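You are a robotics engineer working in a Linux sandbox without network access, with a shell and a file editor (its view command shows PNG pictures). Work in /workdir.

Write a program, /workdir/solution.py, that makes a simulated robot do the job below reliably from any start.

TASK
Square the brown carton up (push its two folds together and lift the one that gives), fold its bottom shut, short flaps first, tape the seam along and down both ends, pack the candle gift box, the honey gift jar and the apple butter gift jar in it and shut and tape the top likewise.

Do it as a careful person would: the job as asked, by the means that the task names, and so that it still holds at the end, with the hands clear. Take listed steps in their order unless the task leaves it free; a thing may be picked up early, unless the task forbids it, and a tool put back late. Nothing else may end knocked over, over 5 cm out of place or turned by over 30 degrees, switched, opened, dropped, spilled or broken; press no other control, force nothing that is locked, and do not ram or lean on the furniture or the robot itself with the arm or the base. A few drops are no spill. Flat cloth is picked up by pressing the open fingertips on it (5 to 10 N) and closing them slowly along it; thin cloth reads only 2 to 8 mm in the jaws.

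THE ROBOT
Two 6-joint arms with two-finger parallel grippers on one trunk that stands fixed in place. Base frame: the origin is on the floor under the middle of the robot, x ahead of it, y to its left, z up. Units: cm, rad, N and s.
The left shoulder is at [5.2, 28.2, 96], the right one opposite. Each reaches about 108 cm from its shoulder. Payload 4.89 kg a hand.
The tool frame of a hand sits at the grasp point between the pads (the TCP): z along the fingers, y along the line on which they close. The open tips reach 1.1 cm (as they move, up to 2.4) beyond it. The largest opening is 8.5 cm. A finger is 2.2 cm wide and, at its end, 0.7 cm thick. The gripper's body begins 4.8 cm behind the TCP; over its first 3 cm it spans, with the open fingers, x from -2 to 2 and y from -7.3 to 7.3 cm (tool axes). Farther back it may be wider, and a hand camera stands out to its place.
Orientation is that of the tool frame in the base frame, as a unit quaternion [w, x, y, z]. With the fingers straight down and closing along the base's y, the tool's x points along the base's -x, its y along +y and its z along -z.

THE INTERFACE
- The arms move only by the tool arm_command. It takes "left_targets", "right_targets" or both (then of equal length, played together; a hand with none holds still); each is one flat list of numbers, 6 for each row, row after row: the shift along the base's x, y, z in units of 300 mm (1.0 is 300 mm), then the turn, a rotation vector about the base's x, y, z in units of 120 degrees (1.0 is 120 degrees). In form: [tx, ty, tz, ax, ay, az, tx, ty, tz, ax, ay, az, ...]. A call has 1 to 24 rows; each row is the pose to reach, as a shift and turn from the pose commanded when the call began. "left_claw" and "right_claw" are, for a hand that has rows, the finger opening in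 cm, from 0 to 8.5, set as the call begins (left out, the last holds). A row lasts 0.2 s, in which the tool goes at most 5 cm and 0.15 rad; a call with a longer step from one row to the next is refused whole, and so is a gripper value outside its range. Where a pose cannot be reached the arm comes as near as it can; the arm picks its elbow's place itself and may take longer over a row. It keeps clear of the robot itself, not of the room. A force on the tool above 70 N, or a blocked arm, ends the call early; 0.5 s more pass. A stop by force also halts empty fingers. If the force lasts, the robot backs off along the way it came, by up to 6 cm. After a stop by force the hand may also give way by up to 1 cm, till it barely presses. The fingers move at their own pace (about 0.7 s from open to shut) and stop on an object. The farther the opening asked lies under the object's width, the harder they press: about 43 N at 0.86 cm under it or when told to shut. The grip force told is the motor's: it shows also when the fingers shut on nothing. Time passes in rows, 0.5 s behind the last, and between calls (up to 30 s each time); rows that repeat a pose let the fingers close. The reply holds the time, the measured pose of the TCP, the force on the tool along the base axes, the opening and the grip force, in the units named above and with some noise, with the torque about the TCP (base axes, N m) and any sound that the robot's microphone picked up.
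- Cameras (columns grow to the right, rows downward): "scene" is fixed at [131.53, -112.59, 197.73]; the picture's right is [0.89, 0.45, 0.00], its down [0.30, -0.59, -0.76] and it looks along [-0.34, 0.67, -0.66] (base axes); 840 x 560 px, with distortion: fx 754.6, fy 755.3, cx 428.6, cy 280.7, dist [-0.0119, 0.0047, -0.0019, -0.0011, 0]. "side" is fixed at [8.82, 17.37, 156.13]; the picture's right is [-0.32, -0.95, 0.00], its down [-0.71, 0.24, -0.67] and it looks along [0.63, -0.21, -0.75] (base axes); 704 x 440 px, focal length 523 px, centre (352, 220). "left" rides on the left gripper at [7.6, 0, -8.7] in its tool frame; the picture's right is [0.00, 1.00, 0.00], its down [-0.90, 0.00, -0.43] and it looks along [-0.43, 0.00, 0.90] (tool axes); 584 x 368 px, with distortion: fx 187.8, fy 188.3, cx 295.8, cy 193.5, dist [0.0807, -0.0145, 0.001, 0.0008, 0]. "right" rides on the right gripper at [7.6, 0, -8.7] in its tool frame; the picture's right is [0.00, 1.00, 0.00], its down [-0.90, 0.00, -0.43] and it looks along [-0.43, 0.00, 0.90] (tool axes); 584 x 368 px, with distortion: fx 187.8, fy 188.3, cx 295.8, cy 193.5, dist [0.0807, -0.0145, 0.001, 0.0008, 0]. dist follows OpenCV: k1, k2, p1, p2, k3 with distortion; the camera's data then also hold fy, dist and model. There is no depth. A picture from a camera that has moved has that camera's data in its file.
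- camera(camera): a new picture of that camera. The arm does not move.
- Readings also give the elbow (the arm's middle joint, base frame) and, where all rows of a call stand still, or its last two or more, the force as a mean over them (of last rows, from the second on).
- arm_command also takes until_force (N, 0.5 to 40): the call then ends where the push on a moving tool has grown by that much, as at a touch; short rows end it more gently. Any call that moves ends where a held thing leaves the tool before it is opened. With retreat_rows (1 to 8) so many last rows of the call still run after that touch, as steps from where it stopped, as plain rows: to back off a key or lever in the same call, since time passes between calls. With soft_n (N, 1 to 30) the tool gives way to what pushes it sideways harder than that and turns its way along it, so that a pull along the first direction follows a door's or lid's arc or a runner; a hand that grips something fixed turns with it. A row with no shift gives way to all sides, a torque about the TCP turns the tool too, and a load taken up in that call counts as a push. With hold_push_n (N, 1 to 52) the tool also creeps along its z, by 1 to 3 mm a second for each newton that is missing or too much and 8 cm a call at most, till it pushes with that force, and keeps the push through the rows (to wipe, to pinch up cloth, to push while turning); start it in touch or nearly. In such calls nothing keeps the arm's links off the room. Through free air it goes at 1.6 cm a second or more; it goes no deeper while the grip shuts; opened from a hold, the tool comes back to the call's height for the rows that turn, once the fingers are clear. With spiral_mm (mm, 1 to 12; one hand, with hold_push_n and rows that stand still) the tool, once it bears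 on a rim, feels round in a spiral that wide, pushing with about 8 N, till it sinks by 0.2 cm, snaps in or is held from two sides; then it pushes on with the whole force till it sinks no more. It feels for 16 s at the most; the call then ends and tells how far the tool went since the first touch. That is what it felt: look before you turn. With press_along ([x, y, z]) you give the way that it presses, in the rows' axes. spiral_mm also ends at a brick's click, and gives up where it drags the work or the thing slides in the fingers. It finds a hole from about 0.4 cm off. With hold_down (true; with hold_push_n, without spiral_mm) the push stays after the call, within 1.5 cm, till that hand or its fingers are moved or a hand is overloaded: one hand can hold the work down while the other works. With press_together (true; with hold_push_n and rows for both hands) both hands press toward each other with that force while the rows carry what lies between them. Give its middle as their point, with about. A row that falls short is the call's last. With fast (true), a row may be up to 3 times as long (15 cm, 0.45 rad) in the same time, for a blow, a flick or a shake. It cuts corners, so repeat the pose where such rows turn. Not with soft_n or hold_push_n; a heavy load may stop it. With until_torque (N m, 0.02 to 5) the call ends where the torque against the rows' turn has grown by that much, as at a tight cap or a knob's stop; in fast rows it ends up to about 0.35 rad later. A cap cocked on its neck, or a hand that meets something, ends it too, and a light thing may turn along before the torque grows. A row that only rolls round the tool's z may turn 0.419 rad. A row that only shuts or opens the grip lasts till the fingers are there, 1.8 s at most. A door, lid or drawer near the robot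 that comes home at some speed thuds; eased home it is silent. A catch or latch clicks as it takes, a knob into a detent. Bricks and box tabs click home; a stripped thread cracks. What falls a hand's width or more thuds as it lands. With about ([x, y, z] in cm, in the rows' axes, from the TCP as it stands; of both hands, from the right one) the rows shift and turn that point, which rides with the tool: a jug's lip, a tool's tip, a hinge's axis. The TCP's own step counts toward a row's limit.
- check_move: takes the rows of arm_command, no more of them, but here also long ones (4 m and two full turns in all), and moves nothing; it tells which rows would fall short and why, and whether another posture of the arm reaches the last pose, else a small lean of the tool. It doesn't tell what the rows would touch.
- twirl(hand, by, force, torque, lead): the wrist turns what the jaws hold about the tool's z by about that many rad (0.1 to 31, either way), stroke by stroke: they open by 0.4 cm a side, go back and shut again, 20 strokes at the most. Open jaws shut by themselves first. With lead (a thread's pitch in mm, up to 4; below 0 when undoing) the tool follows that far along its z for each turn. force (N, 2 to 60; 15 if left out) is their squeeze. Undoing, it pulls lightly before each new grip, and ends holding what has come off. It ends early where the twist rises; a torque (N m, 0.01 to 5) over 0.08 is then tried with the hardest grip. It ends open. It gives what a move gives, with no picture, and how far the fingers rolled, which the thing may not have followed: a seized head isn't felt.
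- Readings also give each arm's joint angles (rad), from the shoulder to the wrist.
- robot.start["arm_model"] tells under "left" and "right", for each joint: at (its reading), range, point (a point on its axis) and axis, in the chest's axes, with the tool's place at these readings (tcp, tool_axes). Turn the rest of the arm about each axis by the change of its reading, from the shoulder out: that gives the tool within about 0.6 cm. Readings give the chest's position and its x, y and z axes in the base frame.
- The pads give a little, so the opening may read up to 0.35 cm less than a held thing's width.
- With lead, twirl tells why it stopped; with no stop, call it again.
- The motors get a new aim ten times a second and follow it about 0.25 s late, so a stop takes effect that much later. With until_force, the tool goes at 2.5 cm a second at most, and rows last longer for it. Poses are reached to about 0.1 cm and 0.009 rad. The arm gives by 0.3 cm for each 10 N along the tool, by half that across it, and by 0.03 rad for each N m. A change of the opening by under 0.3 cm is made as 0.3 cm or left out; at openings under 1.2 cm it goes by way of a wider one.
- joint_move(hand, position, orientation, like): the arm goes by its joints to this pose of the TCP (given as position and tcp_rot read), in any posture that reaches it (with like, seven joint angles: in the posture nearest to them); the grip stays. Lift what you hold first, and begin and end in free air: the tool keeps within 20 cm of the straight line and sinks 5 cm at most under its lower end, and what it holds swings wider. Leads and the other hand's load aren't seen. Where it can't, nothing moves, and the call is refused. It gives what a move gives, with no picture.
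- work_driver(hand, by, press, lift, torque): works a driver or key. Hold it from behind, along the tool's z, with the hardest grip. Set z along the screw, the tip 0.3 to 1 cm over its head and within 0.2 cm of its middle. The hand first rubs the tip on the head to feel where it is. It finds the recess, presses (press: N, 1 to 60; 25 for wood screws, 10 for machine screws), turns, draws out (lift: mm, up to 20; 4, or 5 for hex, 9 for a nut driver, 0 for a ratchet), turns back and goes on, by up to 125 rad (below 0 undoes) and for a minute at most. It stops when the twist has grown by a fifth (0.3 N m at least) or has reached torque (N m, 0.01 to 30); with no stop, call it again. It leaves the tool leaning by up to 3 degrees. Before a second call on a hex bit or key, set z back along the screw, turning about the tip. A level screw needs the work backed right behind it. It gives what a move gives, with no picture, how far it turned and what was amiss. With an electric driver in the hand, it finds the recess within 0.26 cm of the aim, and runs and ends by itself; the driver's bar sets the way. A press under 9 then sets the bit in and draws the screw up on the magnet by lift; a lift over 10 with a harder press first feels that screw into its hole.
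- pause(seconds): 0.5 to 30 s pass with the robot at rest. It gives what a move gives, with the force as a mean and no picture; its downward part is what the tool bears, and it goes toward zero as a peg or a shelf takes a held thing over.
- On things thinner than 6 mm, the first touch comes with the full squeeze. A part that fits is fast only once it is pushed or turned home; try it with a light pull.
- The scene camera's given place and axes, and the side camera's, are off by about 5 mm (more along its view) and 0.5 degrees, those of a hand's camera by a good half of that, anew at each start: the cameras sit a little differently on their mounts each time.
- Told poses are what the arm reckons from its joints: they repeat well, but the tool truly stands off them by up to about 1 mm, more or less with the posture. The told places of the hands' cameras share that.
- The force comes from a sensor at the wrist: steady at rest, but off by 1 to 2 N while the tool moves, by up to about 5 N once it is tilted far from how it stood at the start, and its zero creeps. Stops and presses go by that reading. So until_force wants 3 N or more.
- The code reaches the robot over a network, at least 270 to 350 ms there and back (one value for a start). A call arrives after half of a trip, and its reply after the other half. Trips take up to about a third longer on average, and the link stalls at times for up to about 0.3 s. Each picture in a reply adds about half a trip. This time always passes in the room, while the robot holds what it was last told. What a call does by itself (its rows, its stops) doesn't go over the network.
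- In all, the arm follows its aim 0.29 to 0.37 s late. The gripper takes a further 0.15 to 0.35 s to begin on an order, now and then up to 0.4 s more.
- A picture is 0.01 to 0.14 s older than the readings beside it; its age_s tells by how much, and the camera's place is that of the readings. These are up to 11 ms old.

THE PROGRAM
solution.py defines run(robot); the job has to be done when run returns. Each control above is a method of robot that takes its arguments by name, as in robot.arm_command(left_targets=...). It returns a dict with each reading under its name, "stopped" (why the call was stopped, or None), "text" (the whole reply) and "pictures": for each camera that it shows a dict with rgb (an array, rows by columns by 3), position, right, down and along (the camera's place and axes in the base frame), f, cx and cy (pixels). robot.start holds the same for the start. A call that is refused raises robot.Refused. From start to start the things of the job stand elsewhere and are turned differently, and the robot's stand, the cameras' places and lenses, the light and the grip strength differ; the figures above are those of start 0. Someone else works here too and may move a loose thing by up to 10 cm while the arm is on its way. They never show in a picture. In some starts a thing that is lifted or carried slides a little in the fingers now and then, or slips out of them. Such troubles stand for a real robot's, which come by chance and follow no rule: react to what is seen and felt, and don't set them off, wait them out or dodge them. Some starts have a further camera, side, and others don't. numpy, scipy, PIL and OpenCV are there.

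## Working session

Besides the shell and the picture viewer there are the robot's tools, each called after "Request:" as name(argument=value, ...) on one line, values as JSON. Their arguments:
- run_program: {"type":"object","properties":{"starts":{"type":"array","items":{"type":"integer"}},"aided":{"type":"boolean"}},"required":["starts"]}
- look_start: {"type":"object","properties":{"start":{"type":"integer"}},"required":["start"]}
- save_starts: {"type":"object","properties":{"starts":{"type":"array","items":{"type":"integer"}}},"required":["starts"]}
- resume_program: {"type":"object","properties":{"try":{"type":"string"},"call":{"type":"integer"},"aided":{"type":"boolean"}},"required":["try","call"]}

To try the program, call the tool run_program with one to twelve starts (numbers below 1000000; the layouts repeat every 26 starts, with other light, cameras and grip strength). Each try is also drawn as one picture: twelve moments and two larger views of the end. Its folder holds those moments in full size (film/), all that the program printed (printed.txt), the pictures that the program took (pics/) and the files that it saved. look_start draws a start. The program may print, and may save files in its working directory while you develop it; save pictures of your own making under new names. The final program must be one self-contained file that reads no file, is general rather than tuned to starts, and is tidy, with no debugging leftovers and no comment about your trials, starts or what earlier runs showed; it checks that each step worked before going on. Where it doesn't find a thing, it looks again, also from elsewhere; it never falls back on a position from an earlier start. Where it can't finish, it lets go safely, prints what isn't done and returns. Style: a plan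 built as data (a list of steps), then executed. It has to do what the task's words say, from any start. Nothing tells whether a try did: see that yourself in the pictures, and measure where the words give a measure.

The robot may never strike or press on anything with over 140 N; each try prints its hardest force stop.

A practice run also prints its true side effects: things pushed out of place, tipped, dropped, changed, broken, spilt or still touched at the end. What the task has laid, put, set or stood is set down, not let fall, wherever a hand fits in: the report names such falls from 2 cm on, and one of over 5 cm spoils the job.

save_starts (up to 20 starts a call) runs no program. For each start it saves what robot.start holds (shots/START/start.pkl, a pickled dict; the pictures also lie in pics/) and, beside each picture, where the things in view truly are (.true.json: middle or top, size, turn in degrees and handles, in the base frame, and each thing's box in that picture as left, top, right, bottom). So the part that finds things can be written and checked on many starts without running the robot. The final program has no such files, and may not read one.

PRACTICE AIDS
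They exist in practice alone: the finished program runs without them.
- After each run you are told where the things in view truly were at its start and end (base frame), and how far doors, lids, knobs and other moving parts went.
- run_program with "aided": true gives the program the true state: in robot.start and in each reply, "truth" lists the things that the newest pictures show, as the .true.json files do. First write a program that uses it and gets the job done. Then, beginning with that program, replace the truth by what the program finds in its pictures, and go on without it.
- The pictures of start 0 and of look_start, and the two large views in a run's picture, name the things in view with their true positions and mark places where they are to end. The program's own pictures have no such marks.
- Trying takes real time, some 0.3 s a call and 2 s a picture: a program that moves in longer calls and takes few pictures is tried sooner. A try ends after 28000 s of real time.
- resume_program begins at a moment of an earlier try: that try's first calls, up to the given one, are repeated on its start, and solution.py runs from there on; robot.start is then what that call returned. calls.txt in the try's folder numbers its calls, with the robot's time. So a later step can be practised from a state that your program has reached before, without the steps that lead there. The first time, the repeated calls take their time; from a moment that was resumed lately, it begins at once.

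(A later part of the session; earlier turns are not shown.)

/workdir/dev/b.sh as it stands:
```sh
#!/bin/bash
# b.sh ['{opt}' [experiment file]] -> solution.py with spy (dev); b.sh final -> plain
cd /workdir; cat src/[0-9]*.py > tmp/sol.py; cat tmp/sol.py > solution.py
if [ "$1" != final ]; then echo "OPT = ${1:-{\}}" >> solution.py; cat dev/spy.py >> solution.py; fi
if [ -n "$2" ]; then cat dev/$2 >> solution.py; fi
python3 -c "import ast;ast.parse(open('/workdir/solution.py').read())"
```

```bash
cd /workdir; dev/b.sh final; cut -c1-150 runs/097_start135/log.txt; awk '$1>=294 && $1<=312' runs/097_start135/forces.txt | sed 's/ r \[.*g[0-9]* / /' | cut -c1-130
```

```text
== pack the candle gift box call 270 t 727
   see 274 upright 67.1 -5.1 -48 [-28, 10, -44, -40] s976.01  [-999, -999, -999, -999]
   in carton 276 None None None
   see 280 candle 62.8 27.7 20  s71.51 
   seek 280 candle gift box True
   see 286 candle 63.1 27.6 17  s107.54 
   seek 286 candle gift box True
   see 290 candle 63.1 27.6 20  s31.73 
   see 308 upright 67.1 -5.1 -48 [-28, 10, -44, -40] s981.75  [-999, -999, -999, -999]
   in carton 310 [ 0.3 -0.4  0. ] -4 False
== pack the honey gift jar call 310 t 836
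   see 313 upright 67.1 -5.1 -48 [-28, 14, -44, -40] s978.32  [-999, -999, -999, -999]
   see 316 honey  69.7 31.8 0  s24.44 
   see 333 upright 67.0 -5.0 -48 [-28, 14, -44, -40] s991.12  [-999, -999, -999, -999]
   in carton 335 [0.1 0.2 0. ] 0 False
Not done: pack the candle gift box; pack the honey gift jar; pack the apple butter gift jar; fold the short top flaps; fold the long top flaps; tape t
294 781 pick.approach l [-27.   17.8   3.2] F[0 0 2] w8.5 g0 
296 784 pick.grip l [-27.1  17.8   3.3] F[0 0 5] w4.8 g17 
297 786 pick.lift l [-27.1  17.8  12.2] F[0 0 0] w4.8 g17 
298 792 set_down.travel l [-22.2  17.1  30.5] F[0 0 0] w4.8 g16 
299 798 set_down.travel l [-9.5 12.5 31. ] F[-1  0  1] w4.8 g16 
300 804 set_down.travel l [ 2.1  4.2 30.4] F[-1 -1  1] w4.8 g16 
301 808 set_down.travel l [ 5.1  1.  25.2] F[-1 -1  1] w4.8 g17 
302 813 set_down.lower l [ 5.   1.1 13.3] F[-1 -1  1] w4.8 g16 
303 818 set_down.lower l [5.1 1.1 4.3] F[-1 -1  1] w4.8 g16 stopped in row 21 (left hand): the force on the tool changed
304 820 lower.release l [5.1 1.1 4.3] F[-1 -1  2] w5.7 g0 
305 824 set_down.lower l [ 5.   1.  25.2] F[-1 -1  2] w5.7 g0 
306 830 look_from.travel l [-19.3   0.5  25.4] F[-1 -2  3] w8.5 g0 
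309 836 look_from.travel l [ 5.   1.  25.2] F[-1 -1  2] w8.5 g0 
311 841 look_from.travel l [-19.2   0.6  25.2] F[-1 -2  3] w8.5 g0 
```

```bash
cd /workdir; awk '($1>=200 && $1<=211) || ($1>=217 && $1<=226) || ($1>=235 && $1<=243) || ($1>=373 && $1<=381)' runs/096_start135/forces.txt | sed 's/ l \[[^]]*\] F\[[^]]*\] w[0-9.]* g[0-9]* / /' | cut -c1-110; ls runs/096_start135/pics | grep png | awk -F_ '$1>=385 && $1<=440' | tr '\n' ' '; sed -n '/^ROLL/,/^GUNS/p' src/3_sight.py
```

```text
200 548 make_ready.travel r [33.5 14.4 23.2] F[ 0 -1  1] w8.5 g0 
201 554 drag.travel r [31.4 14.4 15.6] F[0 0 1] w0.0 g24 
202 555 drag.travel r [31.4 14.4 15.7] F[ 0 -1  1] w0.0 g24 
203 557 make_ready.drag r [32.5 15.4  9.8] F[0 0 1] w0.0 g24 
204 560 drag.feel r [32.5 15.4  8. ] F[1 0 2] w0.0 g20 stopped in row 10 (right hand): the force on the tool c
205 561 make_ready.drag r [32.5 15.4  8. ] F[ 0 -2  7] w0.0 g20 
206 564 make_ready.drag r [29.2 17.4  8. ] F[ 2 -2  6] w0.0 g20 
207 566 make_ready.drag r [28.4 16.9 15.4] F[1 0 1] w0.0 g24 
208 572 look_from.travel r [26.6  7.  32. ] F[0 0 0] w8.5 g0 
209 573 look_from.travel r [26.6  7.  32. ] F[0 0 0] w8.5 g0 
211 576 look_from.travel r [31.9 13.5 23.2] F[ 1 -1  1] w8.5 g0 
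217 585 make_ready.travel r [30.7 16.2 23.2] F[1 0 1] w8.5 g0 
218 591 drag.travel r [30.2 18.7 15.2] F[0 0 1] w0.0 g22 
219 592 drag.travel r [30.2 18.7 15.2] F[1 0 1] w0.0 g22 
220 594 make_ready.drag r [31.8 20.4  9.9] F[1 0 1] w0.0 g21 
221 596 drag.feel r [31.8 20.5  8.4] F[1 0 2] w0.0 g21 stopped in row 9 (right hand): the force on the tool ch
222 598 make_ready.drag r [31.8 20.5  8.4] F[ 0 -1  7] w0.0 g20 
223 604 make_ready.drag r [31.7  6.3  8.4] F[1 3 8] w0.0 g20 
224 606 make_ready.drag r [31.8  1.5  8.4] F[1 3 8] w0.0 g20 
225 608 make_ready.drag r [31.   0.6 15.6] F[ 1 -1  1] w0.0 g22 
226 614 look_from.travel r [28.3 -0.7 32.2] F[0 0 0] w8.5 g0 
235 629 make_ready.travel r [34.   2.9 24.5] F[0 0 1] w8.5 g0 
236 635 drag.travel r [28.2 -2.2 15.8] F[ 0 -1  2] w0.0 g18 
237 636 drag.travel r [28.2 -2.2 15.8] F[ 0 -1  2] w0.0 g18 
238 638 make_ready.drag r [29.2 -1.4  9.9] F[ 0 -1  1] w0.0 g18 
239 641 drag.feel r [29.2 -1.4  8. ] F[0 0 2] w0.0 g18 stopped in row 10 (right hand): the force on the tool c
240 642 make_ready.drag r [29.2 -1.4  8. ] F[-1 -2  8] w0.0 g20 
241 648 make_ready.drag r [29.3 11.5  8. ] F[ 1 -3  8] w0.0 g20 
242 650 make_ready.drag r [28.7 11.2 15.4] F[0 0 1] w0.0 g18 
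243 656 look_from.travel r [29.5 -0.2 32.4] F[0 0 0] w8.5 g0 
373 952 make_ready.travel r [29.8  3.3 24.5] F[ 0 -1  1] w8.5 g0 
374 958 drag.travel r [41.   2.7 13.6] F[ 0 -1  2] w0.0 g24 
375 959 drag.travel r [41.   2.7 13.7] F[ 0 -1  2] w0.0 g24 
376 961 make_ready.drag r [42.2  3.5  7.7] F[0 0 1] w0.0 g25 
377 964 drag.feel r [42.2  3.5  5.4] F[1 0 2] w0.0 g24 stopped in row 12 (right hand): the force on the tool c
378 966 make_ready.drag r [42.2  3.5  5.4] F[-1 -1  7] w0.0 g24 
379 969 make_ready.drag r [49.1 -0.6  5. ] F[0 0 1] w0.0 g25 
380 972 make_ready.drag r [48.5 -0.9 12.8] F[1 0 1] w0.0 g25 
381 978 look_from.travel r [29.6 -4.9 32.2] F[0 0 1] w8.5 g0 
408_left.png 410_left.png 413_left.png 417_right.png 419_right.png 421_right.png 423_right.png 435_right.png 437_right.png 439_right.png 
```

View /workdir/runs/096_start135/film.png

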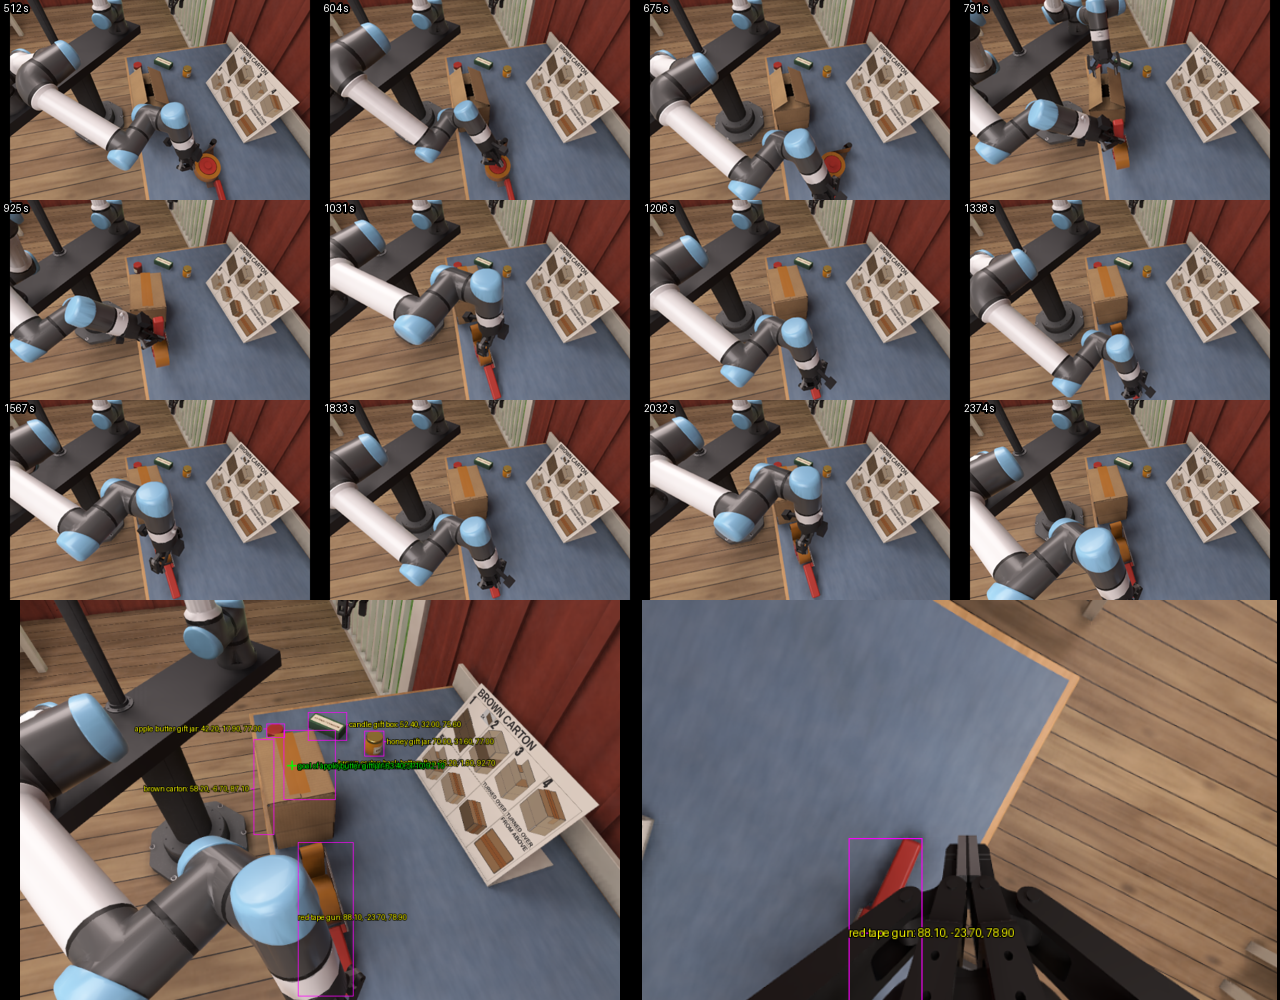

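```bash
cd /workdir; ls; wc -l src/*; cat dev/b.sh; cat src/8b_gun*
```

```text
dev
pics
runs
shots
solution.py
src
src_053
src_071
src_076
src_078
src_083
src_092
start0
tmp
   154 src/1_base.py
   330 src/2_arms.py
   282 src/3_sight.py
    96 src/4_bench.py
   165 src/5_eyes.py
   280 src/6_poses.py
   200 src/7_carton.py
   200 src/8a_gifts.py
   451 src/8b_gun.py
    67 src/9_plan.py
  2225 total
#!/bin/bash
# b.sh ['{opt}' [experiment file]] -> solution.py with spy (dev); b.sh final -> plain
cd /workdir; cat src/[0-9]*.py > tmp/sol.py; cat tmp/sol.py > solution.py
if [ "$1" != final ]; then echo "OPT = ${1:-{\}}" >> solution.py; cat dev/spy.py >> solution.py; fi
if [ -n "$2" ]; then cat dev/$2 >> solution.py; fi
python3 -c "import ast;ast.parse(open('/workdir/solution.py').read())"
# ---------------------------------------------------------------- handling the tape gun

def over_grip(grip, distance=9.0):
    """The pose from which the fingers come over the handle."""
    return moved(grip, grip.R @ (GUN_GRIP.R[2] * distance - (0, 0, 3)))


def tipping_poses(spot):
    """Shut fingertips coming down beside the hub of a gun on edge, then pushing it on and upward, as it tilts."""
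    points = [spot.at(ROLL[0], v, z) for v, z in ((8, 19), (8, 8.3), (4, 8.3), (0, 10.4), (-5, 10.4))]
    for tilt in range(0, 51, 5):
        R = leaning(outward('right', points[1]), tilt)
        poses = [Pose(point - R[:, 2] * tip_reach(0), R) for point in points]
        if room('right', *poses) > 2.5:
            break
    return poses


def flipping_poses(spot):
    """The hand on the end of the handle: raising it until the gun hangs, and, rolled over, laying it down again."""
    up = [Pose(spot.at(u, 0, z), camera_over(leaning(spot.u, tilt)))
          for u, z, tilt in ((-3, 3.3, 45), (-1, 14, 45), (9, 31, 50))]
    down = [Pose(spot.at(u, 0, z), leaning(spot.u, tilt))
            for u, z, tilt in ((9, 31, 50), (11, 29.5, 62), (3, 20, 50), (-1.5, 12, 40), (-3, 3.6, 30))]
    return up, down


def gun_stations(kind, spot):
    """What the right hand has to reach in order to take the gun, or to right it, where it lies."""
    if kind in (GUN, GUN_ON_NOSE):
        grip = gun_grip_pose(kind, spot)
        return [Station({'right': pose}) for pose in (grip, over_grip(grip))]
    if kind is GUN_PLATE_UP:
        up, down = flipping_poses(spot)
        swung = [(0, beside, 18, 6.0) for beside in (-14, 14)]
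        stations = [Station({'right': pose}) for pose in (up[0], up[-1], down[1], down[-1])]
        return stations + [Station({'right': down[0]}, swung)]
    return [Station({'right': pose}) for pose in tipping_poses(spot)[1::3]]


def drag_points(kind, spot):
    """Points on top of the gun by which to drag it: the end of the handle, the roll, its near rim, the roller."""
    if kind in (GUN_ON_EDGE, GUN_ON_NOSE):
        return [vec(-4, 0, 3.2) if kind is GUN_ON_EDGE else vec(ROLL[0] + 1, 0, 11.3)]
    mirror = vec(1, 1 if kind is GUN else -1, 1)
    roll = ROLL * mirror + UP * 5.3
    rim = roll - 4.5 * spot.axes @ outward('right', spot.world(roll))
    return [vec(-5, 0, 4.6), roll, rim, ROLLER * mirror + UP * 5.8]


def dragged(spot, point, way, length):
    """Where the gun comes to lie when a point of it is drawn along a heading."""
    lever, yaw = 0.8 * (point[:2] - (11, 0)), spot.yaw
    for _ in range(length):
        yaw += math.degrees((lever[0] * sin(way - yaw) - lever[1] * cos(way - yaw)) / (25 + lever @ lever))
    return Spot(*(spot.world(point) + heading(way) * length)[:2], yaw).step(*-point[:2])


def slid_grip(slide):
    """The hand in the gun's frame after the roll has shifted by slide[:3] and the gun has pitched about it."""
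    R = spin(vec(0, 1, 0), 5 * slide[3])
    return Pose(ROLL + R @ (GUN_GRIP.p - ROLL) - slide[:3], R @ GUN_GRIP.R)


class TapeGun:
    """Fetches the tape gun with the right hand however it lies, follows it in the fingers, and puts it back."""
    AROUND = ('table', GUN.name)

    def __init__(self, arms, eyes, planner):
        self.arms, self.eyes, self.planner, self.bench = arms, eyes, planner, planner.bench
        self.home, self.grip, self.first_sight, self.slide = None, GUN_GRIP, np.zeros(4), np.zeros(4)

    def look(self):
        return self.eyes.inspect(lambda match: self.eyes.look_over('right', match.spot.at(9), 33), *GUNS)

    def clearance(self, spot):
        """The room that a gun lying at this spot has to the table's edge and to other things."""
        to_edge = self.planner.support(spot.step(8), 12, 3)
        return min(to_edge, self.bench.headroom(carpet(spot.step(9), 16, 6), self.AROUND))

    def ease(self, kind, spot):
        """The room that there is to take or right the gun at a spot."""
        ease = self.planner.margins(gun_stations(kind, spot), self.AROUND).min()
        if kind is GUN_ON_EDGE:
            landing = spot.step(0, -9)
            return min(ease, self.clearance(landing) + 3, FINGER_REACH - norm((landing.world(ROLL) - SHOULDER)[:2]))
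        return ease

    def finger_on(self, point):
        """Shut fingertips on a point, as upright and as far beyond it as they can reach."""
        choices = []
        for beyond, tilt, turn in itertools.product((0.5, 0.1, -0.3), range(20, 71, 3), (-9, 9, -14, 14)):
            way = spin(UP, turn) @ outward('right', point)
            pose = touching(point + way * (1.1 * cos(tilt) + beyond), UP, camera_over(leaning(way, tilt)), 0)
            choices.append((min(room('right', pose), 1.2) + 0.5 * beyond, pose))
        return max(choices, key=lambda choice: choice[0])[1]

    def best_drag(self, kind, spot):
        """The fingers' first and last pose, and the spot after it, for the drag that helps most, if there is any."""
        def has_room(pose):
            return self.planner.margins([Station({'right': pose})], self.AROUND)[0] > 0.1

        choices = []
        for rank, point in enumerate(drag_points(kind, spot)):
            first = self.finger_on(spot.world(point))
            for way, length in itertools.product(range(0, 360, 15), (4, 8, 13, 19)) if has_room(first) else ():
                after, last = dragged(spot, point, way, length), swept('right', first, heading(way) * length)
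                if has_room(last):
                    halfway = self.clearance(dragged(spot, point, way, length // 2))
                    lack = min(self.clearance(after) - 3, 0) + min(halfway - min(self.clearance(spot), 0), 0)
                    worth = min(self.ease(kind, after), 4) + 3 * lack - 0.05 * length - 0.3 * rank
                    choices.append((worth, first, last, after))
        return max(choices, key=lambda choice: choice[0], default=())[1:]

    def drag(self, kind, spot):
        best = self.best_drag(kind, spot)
        if not best:
            raise Trouble('the tape gun is out of reach')
        arms, (first, last, after) = self.arms, best
        arms.travel({'right': moved(first, UP * 4 - first.R[:, 2] * 4)}, {'right': 0})
        arms.move({'right': moved(first, UP * 2)}, step=1.5)
        early = arms.feel('right', -UP * 4, force=6)[2] - first.p[2]
        if early > -1.5:
            arms.shift('right', -UP * 0.4)
            arms.move({'right': moved(last, UP * (early - 0.4))}, step=0.6)
            self.eyes.expect(kind, after)
        arms.shift('right', UP * 6 - first.R[:, 2] * 2, step=1.5)

    def tip(self, spot):
        """Pushes a gun that stands on edge over onto its side plate."""
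        above, beside, *through = tipping_poses(spot)
        self.arms.travel({'right': above}, {'right': 0})
        self.arms.approach({'right': beside})
        self.arms.move(*({'right': pose} for pose in through), step=0.5, until=12)
        self.arms.shift('right', UP * 8)
        self.eyes.expect(GUN, spot.step(0, -9))

    def look_closely(self, kind):
        def look(match):
            return self.eyes.look_from({'right': over_grip(gun_grip_pose(kind, match.spot))})

        return self.eyes.inspect(look, kind, tolerance=2.0).spot

    def close_on(self, kind, grip, opening, load):
        self.arms.travel({'right': over_grip(grip)}, {'right': 6})
        self.arms.move({'right': over_grip(grip, 4)})
        self.arms.approach({'right': grip})
        self.arms.grip('right', kind, opening, 2.2, load)

    def flip(self):
        """Turns over a gun that lies plate up. Held lightly by the end of its handle, it pivots in the fingers."""
        spot = self.look_closely(GUN_PLATE_UP)
        up, down = flipping_poses(spot)
        self.close_on(GUN_PLATE_UP, up[0], 1.7, ())
        try:
            self.arms.move(*({'right': pose} for pose in up[1:]), step=1.0, turn=0.05)
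            self.arms.swing('right', down[0], 1.7, turn=0.08)
            self.arms.move(*({'right': pose} for pose in down[1:]), step=0.7, turn=0.05)
        finally:
            self.arms.release('right', 6)
        self.arms.shift('right', UP * 8 - spot.u * 4)
        self.eyes.expect(GUN, spot)

    def make_ready(self, needed=1.0):
        """Rights the gun and drags it until the hand has the needed room at its handle. Tells how it lies then."""
        for _ in range(12):
            kind, spot = self.look()[:2]
            ease = self.ease(kind, spot)
            if kind in (GUN, GUN_ON_NOSE) and ease > needed:
                return kind
            self.arms.travel({'left': aside('left')})
            if kind is GUN_PLATE_UP and ease > 1.0:
                self.flip()
            elif kind in (GUN_ON_EDGE, GUN_ON_NOSE) and self.ease(GUN_ON_EDGE, spot) > 1.0:
                self.tip(spot)
            else:
                self.drag(kind, spot)
        raise Trouble('the tape gun does not come to lie where it can be taken')

    def sight(self):
        """How the gun sits in the fingers by the hand's camera, in the terms of slid_grip."""
        hand, view = self.arms.pose('right'), self.eyes.take('right')[0]
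        parts = (HUB, TAPE._replace(look='held tape'), HANDLE._replace(points=np.maximum(HANDLE.points, (2, -9, -9))))

        def misfit(slide):
            grip = slid_grip(slide)
            shape = [Part(part.look, hand.p + (part.points - grip.p) @ grip.R @ hand.R.T) for part in parts]
            return -sum(float((mask * votes).sum()) for mask, votes in view.outline(shape))

        slide = np.zeros(4)
        for size in (1.0, 0.3):
            options = {'initial_simplex': slide + size * np.eye(5, 4, -1), 'xatol': 0.01, 'fatol': 1.0}
            slide = minimize(misfit, slide, method='Nelder-Mead', options=options).x
        return slide

    def follow(self):
        """Takes note if the gun has slid in the fingers. Tells whether they still hold it well enough for work."""
        slide = self.sight() - self.first_sight
        if np.abs(slide - self.slide).max() > 0.4:
            before, after = slid_grip(self.slide), slid_grip(slide)
            self.slide, self.grip = slide, Pose(self.grip.p + after.p - before.p, after.R)
            self.arms.load['right'] = gun_load(self.grip)
        along, beside, high = self.grip.p - GUN_GRIP.p
        return -4.5 < along < 2 and abs(beside) < 0.8 and abs(high) < 1.0 and abs(5 * slide[3]) < 12

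    def take(self):
        kind = self.make_ready()
        spot = self.look_closely(kind) if kind is GUN else self.eyes.spot(kind)
        self.close_on(GUN, gun_grip_pose(kind, spot), 0, gun_load(GUN_GRIP))
        self.grip, self.first_sight, self.slide = GUN_GRIP, self.sight(), np.zeros(4)
        if not self.home or kind is GUN and not self.in_the_way():
            self.home = spot
        self.arms.lift('right', 4)

    def put_back(self):
        arms = self.arms
        if arms.held['right'] is GUN:
            arms.travel({'right': moved(gun_grip_pose(GUN, self.home, self.grip), UP * 5)})
            self.follow()
            grip = gun_grip_pose(GUN, self.home, self.grip)
            arms.move({'right': moved(grip, UP * 2.5)}, step=1.0)
            arms.feel('right', -UP * 4.5, force=3.5)
            arms.release('right', 6)
            arms.shift('right', UP * 6 - grip.R[:, 2] * 4)
            self.eyes.expect(GUN, self.home)

    def in_the_way(self):
        return np.linalg.norm((extent(self.eyes.known[GUN.name]) - self.planner.work.p)[:, :2], axis=1).min() < 27

    def clear_away(self):
        """Finds the gun if it has slipped from the hand, and takes it away if it lies near the carton."""
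        if self.eyes.astray(GUN):
            self.eyes.hunt(*GUNS)
        if self.home and self.in_the_way():
            self.take()
            self.put_back()

    def tidy(self):
        self.clear_away()
        if self.make_ready(-math.inf) is not GUN:
            self.take()
            self.put_back()


# ---------------------------------------------------------------- reaching a gun that lies too far away

def rake_grip(box):
    """The right hand low on the near end of the candle box, so that the box lengthens the fingers."""
    return Pose(box.at(-4.6, 0, 2.2), camera_over(leaning(box.u, 62)))


def pointing(place):
    """Heading away from the right shoulder, and a little aside, to keep the wrist off the end of its range."""
    return Spot(*place[:2], bearing(outward('right', place)) + 11)


def rake_pose(gun, gap=0.0):
    """The hand with the side of the box against the end of the gun's handle, and as far past it as the arm allows."""
    for beyond in np.arange(2.5, -0.6, -0.25):
        box = pointing(gun.at(-6.2, -1)).step(beyond - 6, -2.4 - gap)
        grip, edge, dip = rake_grip(box), box.at(6), spin(box.v, 9)
        pose = Pose(edge + UP * 1.5 + dip @ (grip.p - edge), dip @ grip.R)
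        if room('right', pose) > 0.2:
            break
    return pose


class Rake:
    """Swings the gun's handle toward the robot with the candle box, if the fingers alone cannot get at the gun."""

    def __init__(self, arms, eyes, planner, gifts, gun):
        self.arms, self.eyes, self.planner, self.gifts, self.gun = arms, eyes, planner, gifts, gun

    def needed(self, gun):
        return self.gun.ease(GUN, gun) <= 1 and not self.gun.best_drag(GUN, gun)

    def suits(self, box):
        stations = [Station({'right': moved(rake_grip(box), UP * height)}) for height in (0, 8)]
        return min(self.planner.margins(stations, without).min() - least
                   for without, least in (((CANDLES.name,), 0.1), (('table', CANDLES.name), 1.2))) > 0

    def take(self):
        """Lays the box so that it points away from the right shoulder, and takes it by its end. Tells the grip."""
        arms, gifts, width = self.arms, self.gifts, HANDLING[CANDLES.name].width
        gifts.recover(CANDLES)
        hand = gifts.hands_for(CANDLES)[0]
        box = next(filter(self.suits, map(pointing, self.planner.parkings(CANDLES, hand, -math.inf))), None)
        if box is None:
            raise Trouble('there is no place to take the candle box by its end')
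        gifts.pick(hand, CANDLES)
        gifts.put_on_table(hand, CANDLES, box.p, [box.yaw])
        arms.travel({'left': aside('left', 40)})
        seen = self.eyes.inspect_from('right', moved(rake_grip(box), UP * 8 - box.u * 4), CANDLES)
        grip = rake_grip(Spot(*seen.p[:2], box.yaw + wrap(seen.yaw - box.yaw, 180)))
        arms.approach({'right': grip})
        load = [(*(seen.at(u, 0, 1.6) - grip.p) @ grip.R, 3.0) for u in (-3, 3)]
        arms.grip('right', CANDLES, width - 0.45, width, load)
        arms.shift('right', UP * 8)
        return grip

    def swing(self, gun):
        track = [gun.step(11.7 + angle / 10, 0, -angle).step(-11) for angle in range(0, 46, 5)]
        self.arms.travel({'right': moved(rake_pose(gun, 1.5), UP * 7)})
        self.arms.approach({'right': rake_pose(gun, 1.5)})
        self.arms.move(*({'right': rake_pose(spot)} for spot in track), {'right': rake_pose(track[-1], 2)}, step=0.4)
        self.arms.shift('right', UP * 6)
        self.eyes.expect(GUN, track[-1])

    def fetch(self):
        if self.needed(self.eyes.spot(GUN)) and self.needed(self.gun.look().spot):
            if room('right', rake_pose(self.eyes.spot(GUN), 1.5)) < 0:
                raise Trouble('the tape gun is out of reach')
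            grip = self.take()
            try:
                self.swing(self.eyes.spot(GUN))
            finally:
                if self.arms.held['right']:
                    self.gifts.set_down('right', CANDLES, grip, 4)
            self.arms.lose('right', CANDLES)
            if self.needed(self.gun.look().spot):
                raise Trouble('the tape gun has not come within reach')
        self.gifts.clear_the_way()


# ---------------------------------------------------------------- taping

class Taper:
    """Lays a strip of tape over the carton's seam."""
    PRESS, HOLD, TAB, WAITING = 6.5, 17.0, 5.4, END + 13

    def __init__(self, arms, eyes, carton, gun):
        self.arms, self.eyes, self.carton, self.gun = arms, eyes, carton, gun

    def at(self, spot, *place):
        return {'right': roller_pose(spot, *place, self.gun.grip)}

    def check_hold(self):
        if not self.gun.follow():
            raise Slipped('the tape gun has slid too far in the fingers')

    def gauge(self, spot):
        """Touches the table with the roller, to learn how far it stands from the hand."""
        self.arms.travel(self.at(spot, self.WAITING, 5, 90, 0, 0))
        self.check_hold()
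        self.arms.move(self.at(spot, self.WAITING, 2, 90, 0, 0), step=1.5)
        early = self.arms.feel('right', -UP * 4, force=3.5)[2] - self.at(spot, self.WAITING, 0, 90, 0, 0)['right'].p[2]
        self.gun.grip = moved(self.gun.grip, vec(-early, 0, 0))
        self.arms.shift('right', UP * 3)

    def shut_flaps(self, spot, hinge):
        self.arms.travel({'left': moved(straddle(spot, hinge, 30)[0], UP * 5)}, {'left': 8.5})
        for angle in (30, 40, 47, 55, 65, 80, 90):
            pose, opening = straddle(spot, hinge, angle)
            self.arms.move({'left': pose}, step=0.4, claws={'left': opening})

    def hold_down(self):
        """Presses the left hand on the shut flaps, firmly enough that the roller cannot push the carton away."""
        for _ in range(5):
            missing = self.HOLD - self.arms.force('left')[2]
            if missing < 3:
                return
            self.arms.shift('left', -UP * min(0.03 * missing, 0.4), step=0.3)

    def roll(self, spot, track, facing, rest, press):
        """Rolls along a face through (u, z, lean), adjusting the press to the force felt. Tells the last press."""
        normal = spot.u * cos(facing) + UP * sin(facing)
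        for u, z, lean in track:
            self.arms.move(self.at(spot, u, z, facing, press, lean), step=0.6, turn=0.08)
            press = float(np.clip(press + 0.5 * (self.PRESS - (self.arms.force('right') - rest) @ normal), -10, 30))
        return press

    def up_far_end(self, spot, top):
        """Sets the tape on the far end and rolls it up onto the top. Tells the force of the hanging gun."""
        arms, at, low = self.arms, partial(self.at, spot), top - self.TAB
        arms.move(at(END + 2.5, low, 0, 0, 0), step=2.0)
        self.check_hold()
        arms.move(at(END + 2.5, low, 0, 0, 0))
        rest = arms.force('right')
        far = END + (arms.feel('right', -spot.u * 4.5, force=3) - at(END, low, 0, 0, 0)['right'].p) @ spot.u
        self.check_hold()
        self.hold_down()
        self.roll(spot, [(far, z, 0) for z in (low, low, top - 4.3, top - 2.5, top - 1)], 0, rest, self.PRESS)
        arms.move(*(at(far - 0.45 + 0.45 * cos(facing), top - 0.45 + 0.45 * sin(facing), facing, self.PRESS, 0)
                    for facing in range(15, 91, 15)), step=0.25)
        return rest

    def along_seam(self, spot, top, rest):
        """Rolls along the top. Once the tape holds the flaps, the left hand makes room and pins the carton."""
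        arms, pin = self.arms, pin_pose(spot, top)
        press = self.roll(spot, [(u, top, 0) for u in (10, 8.5, 6, 3)], 90, rest, self.PRESS + 3)
        arms.shift('left', UP * 3, step=0.5)
        arms.shift('left', spot.v * 10 - spot.u * 8 + UP * 3)
        arms.swing('left', moved(pin, spot.v * 6 - spot.u * 5 + UP * 4), 0)
        arms.move({'left': moved(pin, UP * 1.5)})
        arms.move({'left': moved(pin, -UP * 0.9)}, step=0.3)
        track = [(u, top, lean) for u, lean in ((0, 8), (-3, 17), (-6, 25), (-8.5, 31), (-10.6, 35))]
        self.roll(spot, track, 90, rest, press)

    def down_near_end(self, spot, top, rest):
        """Takes the roller round the near edge without a load, rolls down, and tilts the gun until its blade cuts."""
        arms, at, near = self.arms, partial(self.at, spot), -END - 0.25
        arms.move(*(at(near + 0.2 + 0.2 * cos(facing), top - 0.1 + 0.2 * sin(facing), facing, 0, lean)
                    for facing, lean in ((90, 38), (120, 44), (150, 50), (180, 56))), step=0.4)
        for _ in range(5):
            arms.move(at(near, top - 1.1, 180, 0, 56), step=0.4)
            if (arms.force('right') - rest)[2] < 8:
                break
            near -= 0.35
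            arms.move(at(near + 0.35, top, 180, 0, 56), at(near, top, 180, 0, 56), step=0.4)
        track = [(near + 0.45, top - down, 56) for down in (1.4, 1.4, 2.4, 3.5, 4.6, self.TAB)]
        press = self.roll(spot, track, 180, arms.force('right'), self.PRESS)
        arms.heard = ''
        for lean in (52, 48, 46, *range(44, 37, -1)):
            arms.move(at(*track[-1][:2], 180, press - 3, lean), step=0.4)
            if 'snap' in arms.heard:
                break
        arms.shift('right', -spot.u * (4 if 'snap' in arms.heard else 14), step=1.0)

    def lay_strip(self, kind, spot, hinge):
        arms, at, top = self.arms, partial(self.at, spot), hinge + 0.4
        self.gauge(spot)
        self.shut_flaps(spot, hinge)
        self.hold_down()
        rest = self.up_far_end(spot, top)
        self.along_seam(spot, top, rest)
        self.down_near_end(spot, top, rest)
        self.eyes.expect(kind, spot, (90, 90, 90, 90))
        arms.shift('left', UP * 4, step=1.0)
        arms.shift('left', spot.v * 12 + UP * 6)
        arms.move(at(-END - 4, top + 5, 180, 0, 42), at(END + 4, top + 5, 90, 0, 0),
                  at(self.WAITING, top - 2, 90, 0, 0), at(self.WAITING, 5, 90, 0, 0), step=2.0)

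    def look_by_left(self, kind):
        return self.eyes.inspect(lambda match: self.eyes.look_from({'left': watch_poses(match)['left']}), kind).spot

    def tape(self, kind, hinge):
        if self.eyes.astray(GUN):
            self.look_by_left(kind)
        self.gun.clear_away()
        spot = self.carton.settle(kind).spot
        if self.eyes.sees_tape(spot, hinge + 0.4):
            return
        self.gun.take()
        if not self.look_by_left(kind).near(spot, 1.5, 3):
            raise Trouble('the carton has moved')
        self.lay_strip(kind, spot, hinge)
        self.gun.put_back()
        if not self.eyes.sees_tape(self.carton.look(kind).spot, hinge + 0.4):
            raise Trouble('the tape does not run along the seam and down both ends')
```

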